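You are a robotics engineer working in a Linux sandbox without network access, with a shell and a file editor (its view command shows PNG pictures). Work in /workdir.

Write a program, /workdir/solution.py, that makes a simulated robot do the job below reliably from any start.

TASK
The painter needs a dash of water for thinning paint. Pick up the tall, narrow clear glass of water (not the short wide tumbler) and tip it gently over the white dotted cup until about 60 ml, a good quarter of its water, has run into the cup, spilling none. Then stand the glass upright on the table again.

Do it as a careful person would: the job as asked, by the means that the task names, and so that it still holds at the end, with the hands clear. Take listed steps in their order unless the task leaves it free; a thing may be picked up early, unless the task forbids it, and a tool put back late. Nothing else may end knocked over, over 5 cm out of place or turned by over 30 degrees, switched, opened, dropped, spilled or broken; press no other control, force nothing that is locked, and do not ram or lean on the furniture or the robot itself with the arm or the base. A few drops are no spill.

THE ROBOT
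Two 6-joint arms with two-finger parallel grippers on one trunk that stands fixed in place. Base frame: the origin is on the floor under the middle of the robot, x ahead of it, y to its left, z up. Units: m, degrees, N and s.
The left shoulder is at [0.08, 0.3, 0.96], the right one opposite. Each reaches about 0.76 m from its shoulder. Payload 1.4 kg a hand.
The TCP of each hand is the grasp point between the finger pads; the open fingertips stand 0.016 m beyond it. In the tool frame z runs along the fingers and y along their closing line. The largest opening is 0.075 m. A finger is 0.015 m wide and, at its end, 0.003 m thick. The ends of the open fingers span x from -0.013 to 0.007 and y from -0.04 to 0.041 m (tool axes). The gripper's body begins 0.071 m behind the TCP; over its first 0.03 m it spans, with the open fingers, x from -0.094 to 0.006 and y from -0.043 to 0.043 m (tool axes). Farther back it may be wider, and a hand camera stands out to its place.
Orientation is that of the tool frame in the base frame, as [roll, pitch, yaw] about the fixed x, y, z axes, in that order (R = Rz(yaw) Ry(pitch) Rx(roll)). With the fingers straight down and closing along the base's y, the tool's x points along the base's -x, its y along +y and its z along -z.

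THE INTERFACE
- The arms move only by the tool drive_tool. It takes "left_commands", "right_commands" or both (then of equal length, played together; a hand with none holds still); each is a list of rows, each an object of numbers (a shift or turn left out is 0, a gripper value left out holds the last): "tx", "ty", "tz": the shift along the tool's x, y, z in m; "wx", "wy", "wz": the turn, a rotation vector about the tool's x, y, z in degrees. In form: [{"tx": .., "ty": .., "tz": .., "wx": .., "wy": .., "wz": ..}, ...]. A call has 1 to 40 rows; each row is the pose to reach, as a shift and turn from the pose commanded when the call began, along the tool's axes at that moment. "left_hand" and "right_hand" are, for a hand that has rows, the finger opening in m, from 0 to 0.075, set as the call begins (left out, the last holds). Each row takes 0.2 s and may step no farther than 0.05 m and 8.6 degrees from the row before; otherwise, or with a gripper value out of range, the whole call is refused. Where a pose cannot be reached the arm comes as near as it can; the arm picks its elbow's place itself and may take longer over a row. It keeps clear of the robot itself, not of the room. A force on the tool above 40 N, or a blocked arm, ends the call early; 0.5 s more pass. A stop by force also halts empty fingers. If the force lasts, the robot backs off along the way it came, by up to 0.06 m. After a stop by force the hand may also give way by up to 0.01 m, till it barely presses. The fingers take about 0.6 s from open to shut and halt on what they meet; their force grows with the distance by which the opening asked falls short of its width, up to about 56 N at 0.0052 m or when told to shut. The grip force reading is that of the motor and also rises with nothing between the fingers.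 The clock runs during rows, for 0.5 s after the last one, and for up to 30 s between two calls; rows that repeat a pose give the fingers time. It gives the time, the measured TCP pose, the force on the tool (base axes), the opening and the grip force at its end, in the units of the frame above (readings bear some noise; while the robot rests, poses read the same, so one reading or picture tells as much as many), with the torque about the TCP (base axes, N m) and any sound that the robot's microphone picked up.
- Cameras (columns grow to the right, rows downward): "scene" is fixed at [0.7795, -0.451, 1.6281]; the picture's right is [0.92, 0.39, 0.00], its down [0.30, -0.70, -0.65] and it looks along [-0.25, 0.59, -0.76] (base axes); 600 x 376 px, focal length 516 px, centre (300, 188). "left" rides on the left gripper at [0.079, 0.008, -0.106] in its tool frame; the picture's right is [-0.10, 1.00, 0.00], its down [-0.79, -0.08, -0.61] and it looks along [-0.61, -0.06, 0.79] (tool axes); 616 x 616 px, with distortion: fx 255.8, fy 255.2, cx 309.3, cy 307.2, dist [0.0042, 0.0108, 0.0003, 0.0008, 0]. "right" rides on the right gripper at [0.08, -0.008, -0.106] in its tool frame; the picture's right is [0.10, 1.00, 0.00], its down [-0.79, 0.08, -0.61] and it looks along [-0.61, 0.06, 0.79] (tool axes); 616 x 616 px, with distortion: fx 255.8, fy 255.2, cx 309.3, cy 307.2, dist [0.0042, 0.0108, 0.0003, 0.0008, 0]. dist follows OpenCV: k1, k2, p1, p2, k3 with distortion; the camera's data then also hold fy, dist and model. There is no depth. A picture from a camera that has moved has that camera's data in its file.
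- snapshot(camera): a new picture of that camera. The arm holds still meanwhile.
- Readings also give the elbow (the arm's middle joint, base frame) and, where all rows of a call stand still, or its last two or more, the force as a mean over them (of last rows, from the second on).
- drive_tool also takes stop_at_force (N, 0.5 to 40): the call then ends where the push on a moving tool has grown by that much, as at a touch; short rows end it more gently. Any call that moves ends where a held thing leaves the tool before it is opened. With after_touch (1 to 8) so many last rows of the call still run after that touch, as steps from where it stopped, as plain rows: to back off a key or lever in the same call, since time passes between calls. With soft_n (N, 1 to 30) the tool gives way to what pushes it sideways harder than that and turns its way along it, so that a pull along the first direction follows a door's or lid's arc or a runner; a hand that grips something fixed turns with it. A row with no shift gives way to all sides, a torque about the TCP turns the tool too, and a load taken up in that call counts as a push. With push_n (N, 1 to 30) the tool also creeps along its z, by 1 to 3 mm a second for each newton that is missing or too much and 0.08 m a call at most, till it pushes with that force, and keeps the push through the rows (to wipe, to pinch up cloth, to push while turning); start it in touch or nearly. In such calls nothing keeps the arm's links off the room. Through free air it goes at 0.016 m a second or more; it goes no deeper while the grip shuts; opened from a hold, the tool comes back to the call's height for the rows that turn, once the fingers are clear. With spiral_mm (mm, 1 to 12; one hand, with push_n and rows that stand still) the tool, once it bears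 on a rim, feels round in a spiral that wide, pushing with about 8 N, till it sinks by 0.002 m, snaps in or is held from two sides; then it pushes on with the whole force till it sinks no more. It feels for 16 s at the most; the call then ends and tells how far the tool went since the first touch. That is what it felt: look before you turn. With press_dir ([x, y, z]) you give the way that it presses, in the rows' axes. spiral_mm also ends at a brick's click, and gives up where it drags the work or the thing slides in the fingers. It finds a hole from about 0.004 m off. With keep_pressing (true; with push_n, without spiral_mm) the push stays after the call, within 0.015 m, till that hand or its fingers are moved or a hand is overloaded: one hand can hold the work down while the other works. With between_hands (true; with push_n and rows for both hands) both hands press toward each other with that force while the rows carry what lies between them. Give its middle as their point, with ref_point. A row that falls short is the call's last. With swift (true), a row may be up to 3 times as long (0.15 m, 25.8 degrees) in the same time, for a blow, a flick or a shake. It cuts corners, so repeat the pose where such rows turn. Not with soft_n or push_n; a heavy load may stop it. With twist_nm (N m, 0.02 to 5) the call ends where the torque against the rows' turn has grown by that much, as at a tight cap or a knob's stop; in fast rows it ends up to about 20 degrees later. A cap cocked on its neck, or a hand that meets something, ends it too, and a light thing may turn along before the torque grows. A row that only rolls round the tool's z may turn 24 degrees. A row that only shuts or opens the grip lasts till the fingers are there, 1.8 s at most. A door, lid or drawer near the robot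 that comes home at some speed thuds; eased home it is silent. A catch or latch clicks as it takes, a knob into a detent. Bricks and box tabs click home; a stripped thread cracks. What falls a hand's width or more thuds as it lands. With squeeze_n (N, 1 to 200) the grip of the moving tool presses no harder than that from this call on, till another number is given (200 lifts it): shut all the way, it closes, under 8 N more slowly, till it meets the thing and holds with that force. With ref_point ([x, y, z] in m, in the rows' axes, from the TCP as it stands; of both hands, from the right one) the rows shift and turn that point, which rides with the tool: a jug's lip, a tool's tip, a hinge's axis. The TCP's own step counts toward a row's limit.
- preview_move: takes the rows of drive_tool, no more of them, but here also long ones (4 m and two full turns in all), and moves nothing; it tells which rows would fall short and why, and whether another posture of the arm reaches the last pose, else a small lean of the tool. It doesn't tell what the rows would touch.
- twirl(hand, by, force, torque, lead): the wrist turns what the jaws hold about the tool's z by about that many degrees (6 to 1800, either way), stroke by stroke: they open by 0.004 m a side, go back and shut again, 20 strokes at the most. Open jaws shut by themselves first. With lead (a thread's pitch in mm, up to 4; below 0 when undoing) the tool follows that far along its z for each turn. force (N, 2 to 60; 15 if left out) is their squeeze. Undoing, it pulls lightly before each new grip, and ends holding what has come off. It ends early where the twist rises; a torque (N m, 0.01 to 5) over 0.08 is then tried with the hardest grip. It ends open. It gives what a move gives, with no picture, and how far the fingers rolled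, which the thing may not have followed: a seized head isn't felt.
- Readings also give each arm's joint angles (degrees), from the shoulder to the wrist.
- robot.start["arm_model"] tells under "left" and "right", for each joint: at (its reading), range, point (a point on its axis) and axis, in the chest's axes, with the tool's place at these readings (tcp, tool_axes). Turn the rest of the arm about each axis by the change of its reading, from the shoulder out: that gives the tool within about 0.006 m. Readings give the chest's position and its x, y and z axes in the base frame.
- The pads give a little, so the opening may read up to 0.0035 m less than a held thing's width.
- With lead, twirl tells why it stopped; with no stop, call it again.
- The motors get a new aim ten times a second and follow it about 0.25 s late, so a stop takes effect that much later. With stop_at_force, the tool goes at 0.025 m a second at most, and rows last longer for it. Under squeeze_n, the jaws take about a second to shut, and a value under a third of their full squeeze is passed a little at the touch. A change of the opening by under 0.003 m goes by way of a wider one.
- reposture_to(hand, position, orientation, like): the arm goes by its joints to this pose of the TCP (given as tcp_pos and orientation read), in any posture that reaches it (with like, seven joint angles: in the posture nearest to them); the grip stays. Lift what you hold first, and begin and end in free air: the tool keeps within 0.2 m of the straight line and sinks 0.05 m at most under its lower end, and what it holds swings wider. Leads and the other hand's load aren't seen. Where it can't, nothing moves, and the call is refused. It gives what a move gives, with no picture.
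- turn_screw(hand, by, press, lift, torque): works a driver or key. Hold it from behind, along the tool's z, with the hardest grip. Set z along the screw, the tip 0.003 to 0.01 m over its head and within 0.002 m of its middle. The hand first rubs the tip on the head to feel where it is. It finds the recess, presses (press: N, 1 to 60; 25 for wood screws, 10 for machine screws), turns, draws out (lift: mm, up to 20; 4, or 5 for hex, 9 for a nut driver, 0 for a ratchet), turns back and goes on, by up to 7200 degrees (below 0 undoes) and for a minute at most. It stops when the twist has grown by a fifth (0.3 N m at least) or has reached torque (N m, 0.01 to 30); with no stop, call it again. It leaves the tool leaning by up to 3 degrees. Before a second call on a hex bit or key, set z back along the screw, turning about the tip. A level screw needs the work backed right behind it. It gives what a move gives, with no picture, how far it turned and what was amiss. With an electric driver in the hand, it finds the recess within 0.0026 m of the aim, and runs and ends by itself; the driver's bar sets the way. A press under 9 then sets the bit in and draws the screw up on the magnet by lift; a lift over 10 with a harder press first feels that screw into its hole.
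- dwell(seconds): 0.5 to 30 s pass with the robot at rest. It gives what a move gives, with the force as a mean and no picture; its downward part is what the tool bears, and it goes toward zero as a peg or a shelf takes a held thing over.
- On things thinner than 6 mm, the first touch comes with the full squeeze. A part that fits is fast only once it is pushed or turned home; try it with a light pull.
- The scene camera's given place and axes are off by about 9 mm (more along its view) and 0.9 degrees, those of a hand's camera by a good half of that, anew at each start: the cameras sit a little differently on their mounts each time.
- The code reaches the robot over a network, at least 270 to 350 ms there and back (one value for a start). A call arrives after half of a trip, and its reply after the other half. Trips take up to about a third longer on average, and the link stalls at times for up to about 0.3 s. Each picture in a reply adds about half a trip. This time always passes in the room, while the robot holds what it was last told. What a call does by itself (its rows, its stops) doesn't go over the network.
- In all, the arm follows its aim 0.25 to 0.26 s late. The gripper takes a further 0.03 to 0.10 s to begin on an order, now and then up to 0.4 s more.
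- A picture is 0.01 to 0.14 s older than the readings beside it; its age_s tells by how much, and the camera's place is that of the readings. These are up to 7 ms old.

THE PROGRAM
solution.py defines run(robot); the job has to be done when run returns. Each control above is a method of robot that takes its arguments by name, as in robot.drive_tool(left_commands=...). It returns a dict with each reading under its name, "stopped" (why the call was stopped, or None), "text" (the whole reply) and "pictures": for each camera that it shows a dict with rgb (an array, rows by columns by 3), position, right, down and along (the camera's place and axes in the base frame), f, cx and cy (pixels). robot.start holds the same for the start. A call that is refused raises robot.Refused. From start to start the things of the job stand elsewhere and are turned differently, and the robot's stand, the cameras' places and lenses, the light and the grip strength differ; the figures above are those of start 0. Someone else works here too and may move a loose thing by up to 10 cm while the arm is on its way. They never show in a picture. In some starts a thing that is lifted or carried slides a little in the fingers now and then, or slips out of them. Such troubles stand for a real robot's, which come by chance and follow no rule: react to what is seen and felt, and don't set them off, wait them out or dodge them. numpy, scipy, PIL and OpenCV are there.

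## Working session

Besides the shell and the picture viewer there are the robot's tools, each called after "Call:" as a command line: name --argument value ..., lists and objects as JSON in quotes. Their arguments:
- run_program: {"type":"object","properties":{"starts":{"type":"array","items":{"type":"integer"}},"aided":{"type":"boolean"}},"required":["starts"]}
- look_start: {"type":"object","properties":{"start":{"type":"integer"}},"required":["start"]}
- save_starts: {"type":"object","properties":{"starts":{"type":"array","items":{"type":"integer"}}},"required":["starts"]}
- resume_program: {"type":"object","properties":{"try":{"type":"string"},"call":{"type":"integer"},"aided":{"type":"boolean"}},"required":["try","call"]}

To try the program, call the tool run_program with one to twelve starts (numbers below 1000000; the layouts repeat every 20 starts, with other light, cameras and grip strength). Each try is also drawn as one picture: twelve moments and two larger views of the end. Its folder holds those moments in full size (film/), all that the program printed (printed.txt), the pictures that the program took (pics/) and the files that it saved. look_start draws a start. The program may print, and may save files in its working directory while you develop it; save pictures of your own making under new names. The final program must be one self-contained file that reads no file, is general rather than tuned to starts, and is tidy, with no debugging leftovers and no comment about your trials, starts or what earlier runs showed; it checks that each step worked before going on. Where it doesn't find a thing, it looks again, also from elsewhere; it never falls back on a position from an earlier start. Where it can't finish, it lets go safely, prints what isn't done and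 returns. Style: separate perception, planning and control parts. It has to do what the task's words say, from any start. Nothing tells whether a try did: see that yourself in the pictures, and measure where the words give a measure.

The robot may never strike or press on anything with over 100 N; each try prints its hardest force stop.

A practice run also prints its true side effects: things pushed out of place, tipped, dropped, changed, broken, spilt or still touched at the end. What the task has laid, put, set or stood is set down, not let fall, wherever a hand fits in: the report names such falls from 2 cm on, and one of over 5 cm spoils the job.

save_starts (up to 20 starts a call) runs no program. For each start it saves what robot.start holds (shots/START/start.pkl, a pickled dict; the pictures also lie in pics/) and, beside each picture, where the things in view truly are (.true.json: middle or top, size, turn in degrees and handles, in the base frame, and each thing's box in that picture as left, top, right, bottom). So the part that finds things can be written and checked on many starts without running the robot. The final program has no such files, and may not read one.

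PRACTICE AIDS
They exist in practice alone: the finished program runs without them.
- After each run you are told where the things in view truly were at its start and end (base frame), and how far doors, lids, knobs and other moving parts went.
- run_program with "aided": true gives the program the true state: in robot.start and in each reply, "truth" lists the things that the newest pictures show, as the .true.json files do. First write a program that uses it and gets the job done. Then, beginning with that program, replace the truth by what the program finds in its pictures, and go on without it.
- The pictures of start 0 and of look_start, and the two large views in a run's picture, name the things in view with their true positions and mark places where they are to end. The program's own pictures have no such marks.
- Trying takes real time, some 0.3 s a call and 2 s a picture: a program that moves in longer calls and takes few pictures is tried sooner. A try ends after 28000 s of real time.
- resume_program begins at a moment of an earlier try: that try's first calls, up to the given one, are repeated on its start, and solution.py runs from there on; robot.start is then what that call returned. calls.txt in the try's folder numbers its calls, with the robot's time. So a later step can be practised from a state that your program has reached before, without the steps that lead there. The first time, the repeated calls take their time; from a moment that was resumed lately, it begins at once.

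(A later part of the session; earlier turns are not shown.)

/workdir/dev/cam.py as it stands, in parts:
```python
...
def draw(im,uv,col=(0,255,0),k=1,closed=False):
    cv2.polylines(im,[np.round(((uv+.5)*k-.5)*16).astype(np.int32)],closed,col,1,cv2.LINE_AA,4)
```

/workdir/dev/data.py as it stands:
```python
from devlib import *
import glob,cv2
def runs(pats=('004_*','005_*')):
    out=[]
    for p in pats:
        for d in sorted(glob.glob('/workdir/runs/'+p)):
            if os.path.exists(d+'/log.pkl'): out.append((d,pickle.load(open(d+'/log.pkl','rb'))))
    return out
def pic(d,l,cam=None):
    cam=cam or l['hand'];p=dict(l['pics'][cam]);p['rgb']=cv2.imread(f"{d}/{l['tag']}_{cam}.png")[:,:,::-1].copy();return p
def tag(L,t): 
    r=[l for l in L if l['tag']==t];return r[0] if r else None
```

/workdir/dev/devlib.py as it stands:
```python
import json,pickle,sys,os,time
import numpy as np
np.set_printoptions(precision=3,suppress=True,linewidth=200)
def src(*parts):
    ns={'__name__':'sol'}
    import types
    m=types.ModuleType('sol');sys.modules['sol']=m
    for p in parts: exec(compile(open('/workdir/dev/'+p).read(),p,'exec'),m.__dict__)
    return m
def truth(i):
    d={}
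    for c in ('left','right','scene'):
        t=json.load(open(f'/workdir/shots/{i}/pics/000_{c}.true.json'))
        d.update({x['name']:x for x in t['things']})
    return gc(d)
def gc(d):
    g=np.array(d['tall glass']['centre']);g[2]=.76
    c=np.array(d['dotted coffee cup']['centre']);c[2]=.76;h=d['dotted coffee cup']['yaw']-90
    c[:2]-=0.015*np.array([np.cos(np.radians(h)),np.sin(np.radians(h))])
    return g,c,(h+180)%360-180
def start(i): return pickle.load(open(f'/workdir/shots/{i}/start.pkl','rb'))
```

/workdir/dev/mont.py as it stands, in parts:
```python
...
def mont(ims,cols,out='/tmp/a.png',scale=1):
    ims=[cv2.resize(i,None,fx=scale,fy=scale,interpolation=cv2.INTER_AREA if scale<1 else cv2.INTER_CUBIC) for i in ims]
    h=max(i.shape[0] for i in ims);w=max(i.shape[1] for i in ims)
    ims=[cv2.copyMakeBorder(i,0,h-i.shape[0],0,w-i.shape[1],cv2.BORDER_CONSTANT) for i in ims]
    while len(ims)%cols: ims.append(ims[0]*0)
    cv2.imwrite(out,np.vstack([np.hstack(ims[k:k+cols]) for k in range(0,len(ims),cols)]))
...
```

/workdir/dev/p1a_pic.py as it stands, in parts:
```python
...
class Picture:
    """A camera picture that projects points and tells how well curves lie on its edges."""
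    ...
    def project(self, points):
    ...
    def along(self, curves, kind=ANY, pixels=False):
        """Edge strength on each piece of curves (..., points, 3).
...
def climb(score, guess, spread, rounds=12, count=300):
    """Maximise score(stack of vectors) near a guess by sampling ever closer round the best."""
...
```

View /tmp/a.png

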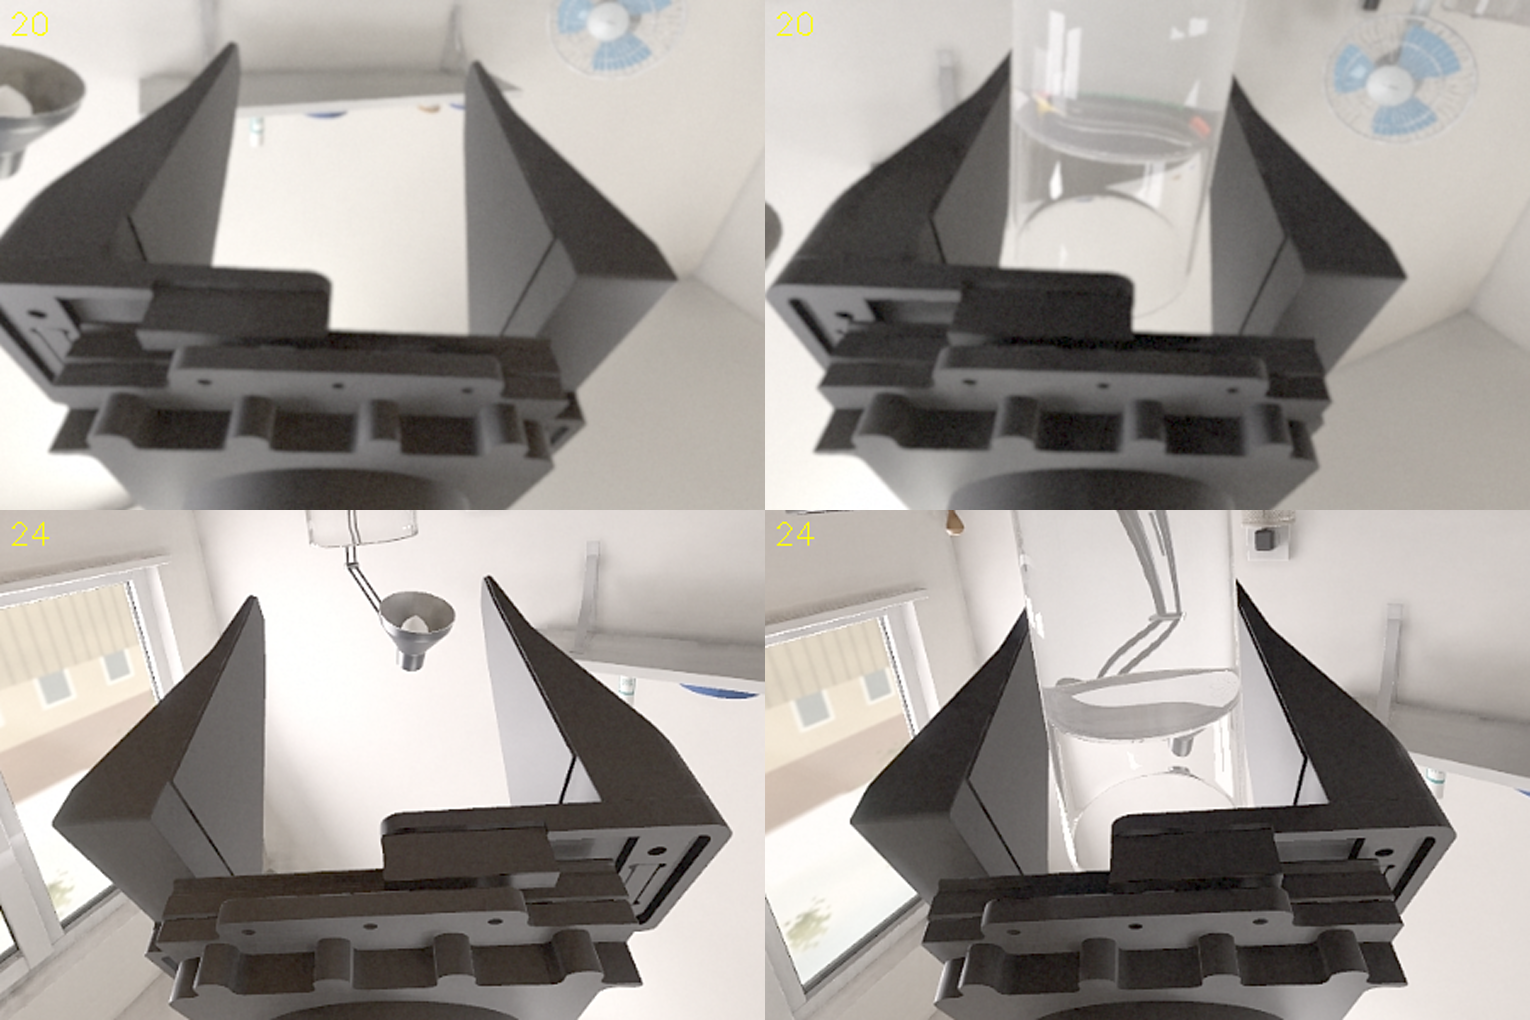

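```bash
cd /workdir/dev; cat > f1.py <<'E'
from data import *;from mont import *;from cam import draw
S=src('p0_head.py','p1a_pic.py')
from scipy.optimize import least_squares,minimize
R=runs()
d,L=R[4];l=tag(L,'far');P=S.Picture(pic(d,l));P.frame=np.linalg.inv(l['tool'])@P.frame
print(P.frame)
px=lambda X,Y:np.array([90+(X+.5)/1.7-.5,240+(Y-510+.5)/1.7-.5])
inner=[((261,602),(483,583)),((266,660),(485,645)),((265,800),(508,790))]
outer=[((249,598),(492,579)),((218,648),(530,622)),((120,742),(640,710))]
def solve(pair,fix,val,off):
    def f(p):
        return np.r_[P.project(np.array([p[0],-p[1],p[2]])+off)-px(*pair[0]),P.project(np.array([p[0],p[1],p[2]])+off)-px(*pair[1]),1e5*(p[fix]-val)]
    r=least_squares(f,[0,.04,0]);return r.x,r.cost
best=min((sum(solve(p,1,.0375,np.array([0,y,0]))[1] for p in inner),y) for y in np.arange(-.008,.008,.0005));print(best)
off=np.array([0,best[1],0])
I=np.array([solve(p,1,.0375,off)[0] for p in inner]);print(I*1000)
O=np.array([solve(p,0,I[0,0]+.002,off)[0] for p in outer]);print(O*1000)
pics=[]
for d,L in R:
    l=tag(L,'far');P=S.Picture(pic(d,l));P.frame=np.linalg.inv(l['tool'])@P.frame;pics.append(P)
def dens(V,n=12): return np.vstack([np.linspace(a,b,n,endpoint=False) for a,b in zip(V[:-1],V[1:])]+[V[-1:]])
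def sc(P,V,sh):
    C=dens(V);a=C+sh[:,None];b=(C*[1,-1,1])[::-1]+sh[:,None]
    return (P.along(a,1).mean(1)+P.along(b,1).mean(1))/2
V=np.vstack([O[::-1],I])
for it in range(3):
    sh=[S.climb(lambda x:sc(P,V,x),[0,0,0],[.004]*3,15,600) for P in pics]
    print(np.round([s[1] for s in sh],2));sh=np.array([s[0] for s in sh]);print((sh*1000).round(1).T)
    m=sh.mean(0)*[1,0,1];V=V+m;sh-=m
    def tot(x):
        W=V.copy();W[:3,1:]+=x[:6].reshape(3,2);W[3:,::2]+=x[6:].reshape(3,2);return W
    r=minimize(lambda x:-sum(sc(P,tot(x/1000),s[None])[0] for P,s in zip(pics,sh))+.01*x@x,np.zeros(12),method='Powell');V=tot(r.x/1000)
print(V.round(4).tolist())
ims=[]
for P,s in list(zip(pics,sh))[:6]:
    im=cv2.resize(P.rgb[:,:,::-1].astype(np.uint8),None,fx=2,fy=2)
    for sg in(1,-1): draw(im,P.project(V*[1,sg,1]+s),k=2)
    ims.append(im[500:850,280:950])
mont(ims,2)
E
python3 f1.py
```

```text
[[-0.097 -0.786 -0.61   0.08 ]
 [ 0.995 -0.077 -0.059  0.007]
 [-0.001 -0.613  0.79  -0.107]
 [ 0.     0.     0.     1.   ]]
(np.float64(1.8369318751721906), np.float64(-0.0014999999999999944))
[[ -1.057  37.5    15.26 ]
 [-18.285  37.5     4.26 ]
 [-44.133  37.5   -33.039]]
[[  0.943  40.525  14.629]
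 [  0.943  45.115  -9.865]
 [  0.943  59.337 -42.746]]
[0.7  0.5  0.69 0.74 0.69 0.73 0.7  0.7  0.65 0.6 ]
[[ 9.1  4.   0.2 -3.7  0.2 -2.3  7.2  8.7  0.7  1. ]
 [-6.6 -1.   1.6  7.  -2.1  0.9  1.3 -0.5  5.1  1.5]
 [ 2.1  3.8  0.7  8.1  1.6  5.9 -5.1  1.8  5.   0.3]]
[0.76 0.58 0.76 0.82 0.79 0.79 0.76 0.76 0.71 0.62]
[[ 6.6  1.5 -2.3 -6.1 -2.3 -4.6  4.8  6.2 -1.7 -1.6]
 [-6.6 -1.   1.6  7.  -2.   0.8  1.3 -0.4  5.1  1.5]
 [-0.1  1.5 -1.7  5.6 -1.1  2.9 -7.5 -1.1  2.4 -2. ]]
[0.76 0.58 0.77 0.82 0.8  0.79 0.76 0.76 0.71 0.62]
[[ 6.6  1.4 -2.3 -6.1 -2.3 -4.6  4.8  6.1 -1.8 -1.7]
 [-6.7 -1.   1.6  6.9 -2.   0.8  1.3 -0.4  5.1  1.5]
 [ 0.   1.9 -1.5  5.7 -1.   3.2 -7.4 -0.9  2.6 -1.8]]
[[0.0035, 0.0583, -0.0405], [0.0035, 0.0452, -0.0081], [0.0035, 0.0404, 0.0187], [0.0004, 0.0375, 0.0177], [-0.0158, 0.0375, 0.0067], [-0.0403, 0.0375, -0.031]]
```

View /tmp/a.png

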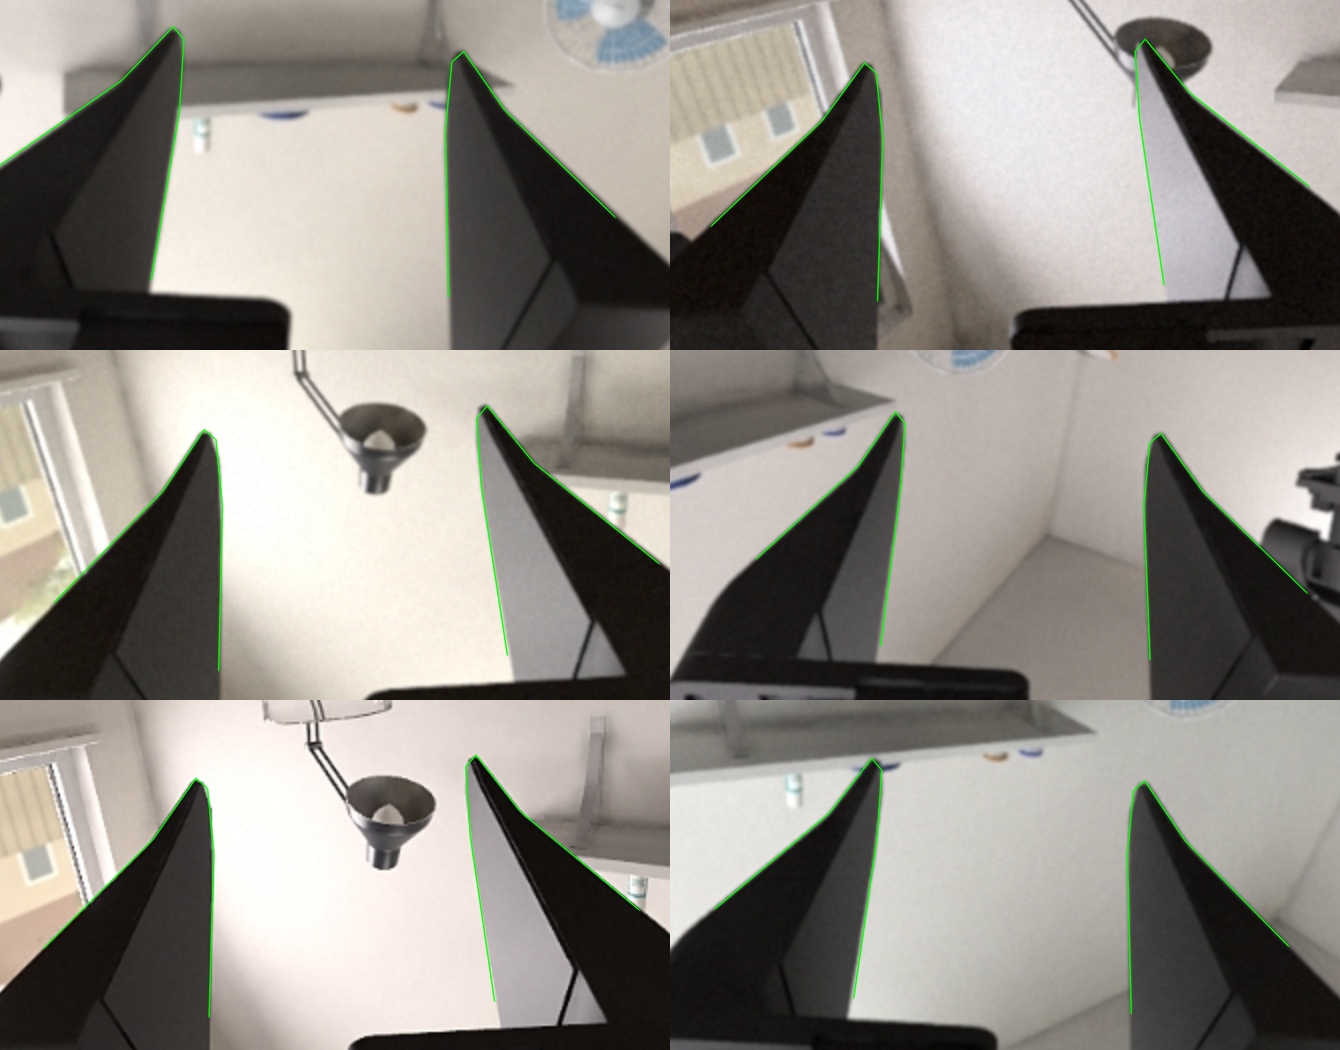

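```bash
cd /workdir; ls; ls dev; ls runs; cat dev/p0_head.py dev/p1a_pic.py
```

```text
crops.py
dev
dump.py
pics
runs
shots
solution.py
start0
an1.py
an2.py
cam.py
data.py
dev_log.py
devlib.py
e1.py
e2.py
e3.py
e4.py
e5.py
f1.py
kin.py
mont.py
mot.py
p0_head.py
p1a_pic.py
p2_plan.py
p3_arm.py
qc.py
t1.py
t2.py
t3.py
t4.py
002_start3
003_start3
004_start20
004_start22
004_start25
005_start21
005_start24
005_start26
005_start29
005_start31
005_start35
005_start38
006_start38
007_start38
008_start24
"""Pour about 60 ml of water from the tall glass into the dotted cup and stand the glass back.

Parts: geometry, perception (pictures to places and water levels), planning (kinematics,
clearance, choice of grasp and pour) and control (moving the soft arms, the job's steps).
Lengths are in m, angles in degrees, volumes in ml.
"""
from dataclasses import dataclass

import cv2
import numpy as np
from scipy.optimize import least_squares
from scipy.spatial.transform import Rotation

# ---------------------------------------------------------------- the things

TABLE_Z = 0.76
WANTED_ML = 60.0

GLASS_HEIGHT = 0.150
GLASS_FOOT_RADIUS = 0.0285
GLASS_RIM_RADIUS = 0.032

CUP_HEIGHT = 0.076
CUP_RADIUS = 0.050

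# ------------------------------------------------------------------ geometry

X_AXIS, Y_AXIS, Z_AXIS = np.eye(3)


def turn(axis, degrees):
    """Rotation matrix (or a stack of them) about a unit axis."""
    return Rotation.from_rotvec(np.multiply.outer(degrees, axis), degrees=True).as_matrix()


def rotvec(rotation):
    return Rotation.from_matrix(rotation).as_rotvec(degrees=True)


def pose(rotation=np.eye(3), position=(0.0, 0.0, 0.0)):
    """4 x 4 pose (or a stack of them)."""
    rotation, position = np.asarray(rotation, float), np.asarray(position, float)
    out = np.zeros(np.broadcast_shapes(rotation.shape[:-2], position.shape[:-1]) + (4, 4))
    out[..., :3, :3], out[..., :3, 3], out[..., 3, 3] = rotation, position, 1.0
    return out


def carry(frame, points):
    """Points given in a frame (or a stack of frames), expressed in its parent."""
    return points @ np.swapaxes(frame[..., :3, :3], -1, -2) + frame[..., None, :3, 3]


def unit(vectors):
    return vectors / np.maximum(np.linalg.norm(vectors, axis=-1, keepdims=True), 1e-12)


def heading(degrees):
    a = np.radians(degrees)
    return np.stack([np.cos(a), np.sin(a), np.zeros_like(a)], -1)


def bearing(vector):
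    return np.degrees(np.arctan2(vector[..., 1], vector[..., 0]))


def nearest_rotation(matrix):
    u, _, v = np.linalg.svd(matrix)
    return u @ v


def between(start, end, step, swing):
    """Poses along the straight way from start (left out) to end."""
    shift = end[:3, 3] - start[:3, 3]
    spin = rotvec(end[:3, :3] @ start[:3, :3].T)
    count = int(np.ceil(max(np.linalg.norm(shift) / step, np.linalg.norm(spin) / swing, 1)))
    share = np.arange(1, count + 1) / count
    return pose(turn(spin, share) @ start[:3, :3], start[:3, 3] + np.outer(share, shift))


def glass_radius(height):
    return GLASS_FOOT_RADIUS + (GLASS_RIM_RADIUS - GLASS_FOOT_RADIUS) * height / GLASS_HEIGHT


# ---------------------------------------------------------------- perception

class Picture:
    """A camera picture that projects points and tells how well curves lie on its edges."""

    BINS = 16
    ANY, STEP, LINE = range(3)

    def __init__(self, data):
        self.rgb = np.asarray(data["rgb"], np.float32)
        axes = nearest_rotation(np.array([data["right"], data["down"], data["along"]]).T)
        self.frame = pose(axes, data["position"])
        self.focal = np.array([data["f"], data.get("fy", data["f"])])
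        self.centre = np.array([data["cx"], data["cy"]])
        self.dist = np.array(data.get("dist", np.zeros(5)))
        self.grey = self.rgb.mean(2)
        self.edges = self._edge_maps()

    def _edge_maps(self):
        """For each direction: any edge, a step to lighter and a light line, each in -1 to 1."""
        y, x = np.mgrid[-6:7, -6:7].astype(np.float32)
        steps, lines = [], []
        for angle in np.arange(self.BINS) * np.pi / self.BINS:
            across = x * np.cos(angle) + y * np.sin(angle)
            along = y * np.cos(angle) - x * np.sin(angle)
            bell = np.exp(-across ** 2 / 2.4 - along ** 2 / 10)
            odd, even = across * bell, (1 - across ** 2 / 1.2) * bell
            even -= bell * even.sum() / bell.sum()
            steps.append(cv2.filter2D(self.grey, -1, odd / np.abs(odd).sum()))
            lines.append(cv2.filter2D(self.grey, -1, even / np.abs(even).sum()))
        steps, lines = np.float32(steps), np.float32(lines)
        size = np.hypot(steps, lines)
        strongest = size.max(0)
        scale = cv2.dilate(strongest, np.ones((5, 5))) + 2 * np.median(strongest) + 0.2
        return np.array([size - np.roll(size, self.BINS // 2, 0), steps, lines]) / scale

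    @property
    def position(self):
        return self.frame[:3, 3]

    def project(self, points):
        seen = (points - self.position) @ self.frame[:3, :3]
        flat = seen[..., :2] / np.maximum(seen[..., 2:], 1e-3)
        if self.dist.any():
            k1, k2, p1, p2, k3 = self.dist
            x, y = flat[..., 0], flat[..., 1]
            r = np.minimum(x * x + y * y, 9)
            flat = flat * (1 + r * (k1 + r * (k2 + r * k3)))[..., None] + np.stack(
                [2 * p1 * x * y + p2 * (r + 2 * x * x), 2 * p2 * x * y + p1 * (r + 2 * y * y)], -1)
        return flat * self.focal + self.centre

    def sample(self, image, pixels, layer=0):
        """Values of an image (or of one layer of a stack) at pixels; 0 outside."""
        rows, columns = self.grey.shape
        x, y = pixels[..., 0], pixels[..., 1]
        inside = (x >= 0) & (x <= columns - 1) & (y >= 0) & (y <= rows - 1)
        x, y = np.float32(np.where(inside, x, -9)), np.float32(np.where(inside, y, 0) + layer * rows)
        values = cv2.remap(image.reshape(-1, columns), x.reshape(-1, x.shape[-1]),
                           y.reshape(-1, y.shape[-1]), cv2.INTER_LINEAR)
        return values.reshape(x.shape)

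    def along(self, curves, kind=ANY, pixels=False):
        """Edge strength on each piece of curves (..., points, 3).

        A STEP counts positive where the picture is lighter on the right of the way.
        """
        uv = curves if pixels else self.project(curves)
        way = np.diff(uv, axis=-2)
        normal = np.rint(np.arctan2(way[..., 0], -way[..., 1]) * self.BINS / np.pi).astype(int)
        values = self.sample(self.edges[kind], uv[..., :-1, :] + way / 2, normal % self.BINS)
        return values * (1 - 2 * (normal // self.BINS % 2)) if kind == self.STEP else values

    def hide(self, polygons):
        """Ignore the edges inside polygons of pixels."""
        mask = np.ones(self.grey.shape, np.float32)
        for polygon in polygons:
            corners = [np.rint(polygon).astype(np.int32)]
            cv2.fillPoly(mask, corners, 0)
            cv2.polylines(mask, corners, True, 0, 7)
        self.edges *= mask


def climb(score, guess, spread, rounds=12, count=300):
    """Maximise score(stack of vectors) near a guess by sampling ever closer round the best."""
    random = np.random.default_rng(0)
    best, shape = np.array(guess, float), np.diag(np.array(spread, float) ** 2)
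    for _ in range(rounds):
        tries = np.vstack([best, random.multivariate_normal(best, shape, count, method="eigh")])
        values = score(tries)
        elite = tries[np.argsort(-values)[:count // 15]]
        away = elite - elite[0]
        best, shape = elite[0], 0.25 * shape + 0.5 * away.T @ away / len(away)
    return best, values.max()
```

```bash
cd /workdir; cat dev/p2_plan.py
```

```text
# ------------------------------------------------------------------ planning

class Chain:
    """Kinematics of one arm, on stacks of joint vectors."""

    STIFFNESS = np.array([80.0, 80.0, 80.0, 10.0, 10.0, 10.0])  # N m / rad
    SIDE_POSTURE = np.array([0.0, 50.0, 90.0, -30.0, 90.0, 0.0])

    def __init__(self, start, hand):
        model = start["arm_model"][hand]
        chest = pose(np.array(start["chest axes"]).T, start["chest position"])
        self.joints = [i for i, axis in enumerate(model["axis"]) if any(axis)]
        self.home = np.array(model["at"])[self.joints]
        self.limits = np.array(model["range"])[self.joints]
        self.axes = unit(np.array(model["axis"])[self.joints] @ chest[:3, :3].T)
        self.points = carry(chest, np.array(model["point"])[self.joints])
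        self.tool = chest @ pose(nearest_rotation(np.array(model["tool_axes"]).T), model["tcp"])

    def forward(self, q):
        """Tool poses, with each joint's axis and a point on it."""
        frame, axes, points = pose(position=np.zeros((len(q), 3))), [], []
        for axis, point, angle in zip(self.axes, self.points, (q - self.home).T):
            axes.append(frame[:, :3, :3] @ axis)
            points.append(carry(frame, point[None])[:, 0])
            spin = turn(axis, angle)
            frame = frame @ pose(spin, point - spin @ point)
        return frame @ self.tool, np.stack(axes, 1), np.stack(points, 1)

    def inverse(self, tools, seed=None):
        """Joint vectors for tool poses, and whether each pose is reached."""
        q = np.tile(self.SIDE_POSTURE if seed is None else seed, (len(tools), 1))
        if seed is None:
            q[:, 0] = bearing(tools[:, :3, 3] - self.points[0]) * self.axes[0, 2]
        for _ in range(30):
            now, axes, points = self.forward(q)
            spin = np.radians(rotvec(tools[:, :3, :3] @ np.swapaxes(now[:, :3, :3], 1, 2)))
            error = np.hstack([tools[:, :3, 3] - now[:, :3, 3], 0.2 * spin])
            miss = np.linalg.norm(error, axis=1)
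            if miss.max() < 1e-4:
                break
            jac = np.concatenate([np.cross(axes, now[:, None, :3, 3] - points), 0.2 * axes], 2)
            step = np.linalg.solve(jac @ np.swapaxes(jac, 1, 2) + 3e-5 * np.eye(6),
                                   jac @ error[..., None])[..., 0]
            step = np.degrees(step)
            step *= 15 / np.maximum(np.abs(step).max(1, keepdims=True), 15)
            q = np.clip(q + step, *self.limits.T)
        return q, miss < 1e-3

    def sag(self, q, weight, centre):
        """How far the joints give way under a weight (N) at a point of the tool frame."""
        tools, axes, points = self.forward(q)
        lever = np.cross(axes, carry(tools, centre[None]) - points)[..., 2]
        return np.degrees(-lever * np.reshape(weight, (-1, 1)) / self.STIFFNESS)

    def freedom(self, q):
        """Degrees left to the nearest joint limit or to the stretched elbow."""
        _, _, points = self.forward(q)
        upper, fore = unit(points[:, 2] - points[:, 1]), unit(points[:, 3] - points[:, 2])
        bend = np.degrees(np.arccos(np.clip((upper * fore).sum(1), -1, 1)))
        margin = np.minimum(q - self.limits[:, 0], self.limits[:, 1] - q).min(1)
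        return np.minimum(margin, bend - 5)


# Balls (x, y, z, radius) that cover the hand, in the tool frame.
HAND_BALLS = np.array(
    [(x, side * y, z, r) for side in (-1, 1) for x, y, z, r in (
        (-0.003, 0.038, 0.008, 0.008), (-0.005, 0.040, -0.012, 0.010),
        (-0.006, 0.043, -0.034, 0.012), (-0.003, 0.052, -0.058, 0.011),
        (-0.028, 0.042, -0.058, 0.013), (-0.012, 0.026, -0.087, 0.020),
        (-0.044, 0.026, -0.087, 0.020), (-0.076, 0.026, -0.087, 0.020))]
    + [(-0.044, 0.0, -0.125, 0.040), (0.015, 0.0, -0.120, 0.012),
       (0.045, 0.0, -0.115, 0.012), (0.082, 0.0, -0.112, 0.021)])
GLASS_BALLS = np.array([(0.0, 0.0, z, glass_radius(z)) for z in np.linspace(0.03, 0.12, 7)]
                       + [(*(glass_radius(z) - 0.006) * heading(a)[:2], z, 0.006)
                          for z in (0.005, 0.132, 0.145) for a in np.arange(0.0, 360, 30)])


def arm_balls(chain, q):
    """Centres and radii of balls that cover the hand, the wrist and the forearm."""
    tools, _, points = chain.forward(q)
    links = np.stack([points[:, 4], points[:, 3], 0.7 * points[:, 3] + 0.3 * points[:, 2]], 1)
    return (np.concatenate([carry(tools, HAND_BALLS[:, :3]), links], 1),
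            np.r_[HAND_BALLS[:, 3], 0.05, 0.045, 0.04])


def gap_to_column(centres, radii, foot, radius, height):
    """Least gap between balls and an upright cylinder."""
    out = np.linalg.norm(centres[..., :2] - foot[:2], axis=-1) - radius
    over = centres[..., 2] - foot[2] - height
    gap = np.hypot(np.maximum(out, 0), np.maximum(over, 0)) + np.minimum(np.maximum(out, over), 0)
    return (gap - radii).min(-1)


@dataclass
class Cup:
    foot: np.ndarray
    handle: float = None  # bearing of the handle, None where it is not known

    def gap(self, centres, radii):
        gaps = [gap_to_column(centres, radii, self.foot, CUP_RADIUS + 0.002, CUP_HEIGHT)]
        if self.handle is None:
            gaps.append(gap_to_column(centres, radii, self.foot, 0.08, 0.07))
        else:
            grip = self.foot + 0.062 * heading(self.handle)
            gaps.append(gap_to_column(centres, radii, grip, 0.02, 0.07))
        return np.min(gaps, 0)


def upright(foot, yaw):
    """Pose of the glass: origin in the middle of its foot, z along it, x away from the hand."""
    return pose(turn(Z_AXIS, yaw), foot)


def side_grip(pitch, height):
    """Pose of the tool in the glass's frame: fingers level across it, camera underneath."""
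    return pose(turn(Y_AXIS, 90.0 + pitch), (0.003, 0.0, height))


@dataclass
class Pour:
    direction: float  # bearing in which the glass tips
    spin: float       # turn of the glass's frame about its own axis, from that bearing
    rise: float       # height of the lip over the cup's rim

    def poses(self, cup, tilts):
        """Poses of the glass that bring its lip over the cup as it tips."""
        tilts = np.asarray(tilts, float)
        back = np.interp(tilts, (0, 30, 45, 56, 62), (0.105, 0.068, 0.042, 0.022, 0.013))
        over = np.interp(tilts, (45, 56, 62, 70), (0.028, 0.014, 0.007, 0.0)) + self.rise
        height = np.where(tilts < 45, np.interp(tilts, (0, 45), (0.185, CUP_HEIGHT + 0.028 + self.rise)),
                          CUP_HEIGHT + over)
        lip = cup.foot - np.outer(back, heading(self.direction)) + np.outer(height, Z_AXIS)
        lean = turn(Z_AXIS, self.direction) @ turn(Y_AXIS, tilts)
        return pose(lean @ turn(Z_AXIS, self.spin),
                    lip - lean @ (GLASS_RIM_RADIUS, 0.0, GLASS_HEIGHT))


@dataclass
class Plan:
    hand: str
    grip: np.ndarray
    yaw: float
    pour: Pour
    cost: float


GRIPS = ((20.0, 0.082), (15.0, 0.089), (10.0, 0.096), (5.0, 0.103))
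STAND_OFF = 0.10


def shortfall(value, wanted):
    return np.maximum(1 - value / wanted, 0)


def plan_pour(chain, grip, cup, glass_foot):
    """The best way to tip the glass over the cup with this grip, and its cost."""
    tilts = (0, 20, 40, 56, 62, 68, 76)
    outward = bearing(cup.foot - chain.points[0])
    pours = [Pour(outward + side * (90 + swing), -side * (90 + twist), rise)
             for side in (-1, 1) for swing in range(-60, 31, 15) for twist in (-20, 0, 15)
             for rise in (0.040, 0.048, 0.056)]
    glasses = np.concatenate([pour.poses(cup, tilts) for pour in pours])
    q, reached = chain.inverse(glasses @ grip)
    centres, radii = arm_balls(chain, q)
    cup_gap = np.minimum(cup.gap(centres, radii),
                         cup.gap(carry(glasses, GLASS_BALLS[:, :3]), GLASS_BALLS[:, 3]))
    table_gap = (centres[..., 2] - radii).min(1) - cup.foot[2]
    freedom = chain.freedom(q)
    risk = (6 * shortfall(cup_gap, 0.018) + 4 * shortfall(table_gap, 0.02)
            + 3 * shortfall(freedom, 25.0) + np.abs(q[:, 4] - 90) / 100)
    risk[~reached | (freedom < 6) | (cup_gap < 0.006) | (table_gap < 0.008)] = np.inf
    way = np.linalg.norm(glasses[::len(tilts), :2, 3] - glass_foot[:2], axis=1)
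    cost = risk.reshape(len(pours), -1).max(1) + 5 * way + [
        30 * pour.rise + abs(abs(pour.spin) - 90) / 60 for pour in pours]
    best = int(np.argmin(cost))
    return pours[best], cost[best]


def plan_approach(chain, grip, glass_foot, cup):
    """The best bearing on which to come at the glass with this grip, and its cost."""
    swings = np.arange(-50.0, 51, 10)
    yaws = bearing(glass_foot - chain.points[0]) + swings
    ways = np.array([(-STAND_OFF, 0, 0.01), (-STAND_OFF / 2, 0, 0), (0, 0, 0), (0, 0, 0.04)])
    tools = (upright(glass_foot, yaws)[:, None] @ pose(position=ways) @ grip).reshape(-1, 4, 4)
    q, reached = chain.inverse(tools)
    cup_gap, freedom = cup.gap(*arm_balls(chain, q)), chain.freedom(q)
    risk = 5 * shortfall(cup_gap, 0.04) + 3 * shortfall(freedom, 25.0)
    risk[~reached | (freedom < 4) | (cup_gap < 0.008)] = np.inf
    cost = risk.reshape(len(yaws), -1).max(1) + np.abs(swings) / 50
    best = int(np.argmin(cost))
    return yaws[best], cost[best]


def plan_job(chains, glass_foot, cup):
    """The arm, grip, approach and pour with the most room, or None."""
    plans = []
    for hand, chain in chains.items():
        for rank, (pitch, height) in enumerate(GRIPS):
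            grip = side_grip(pitch, height)
            yaw, cost = plan_approach(chain, grip, glass_foot, cup)
            if np.isfinite(cost):
                pour, more = plan_pour(chain, grip, cup, glass_foot)
                plans.append(Plan(hand, grip, yaw, pour, cost + more + 0.4 * rank))
    return min((p for p in plans if np.isfinite(p.cost)), key=lambda p: p.cost, default=None)
```

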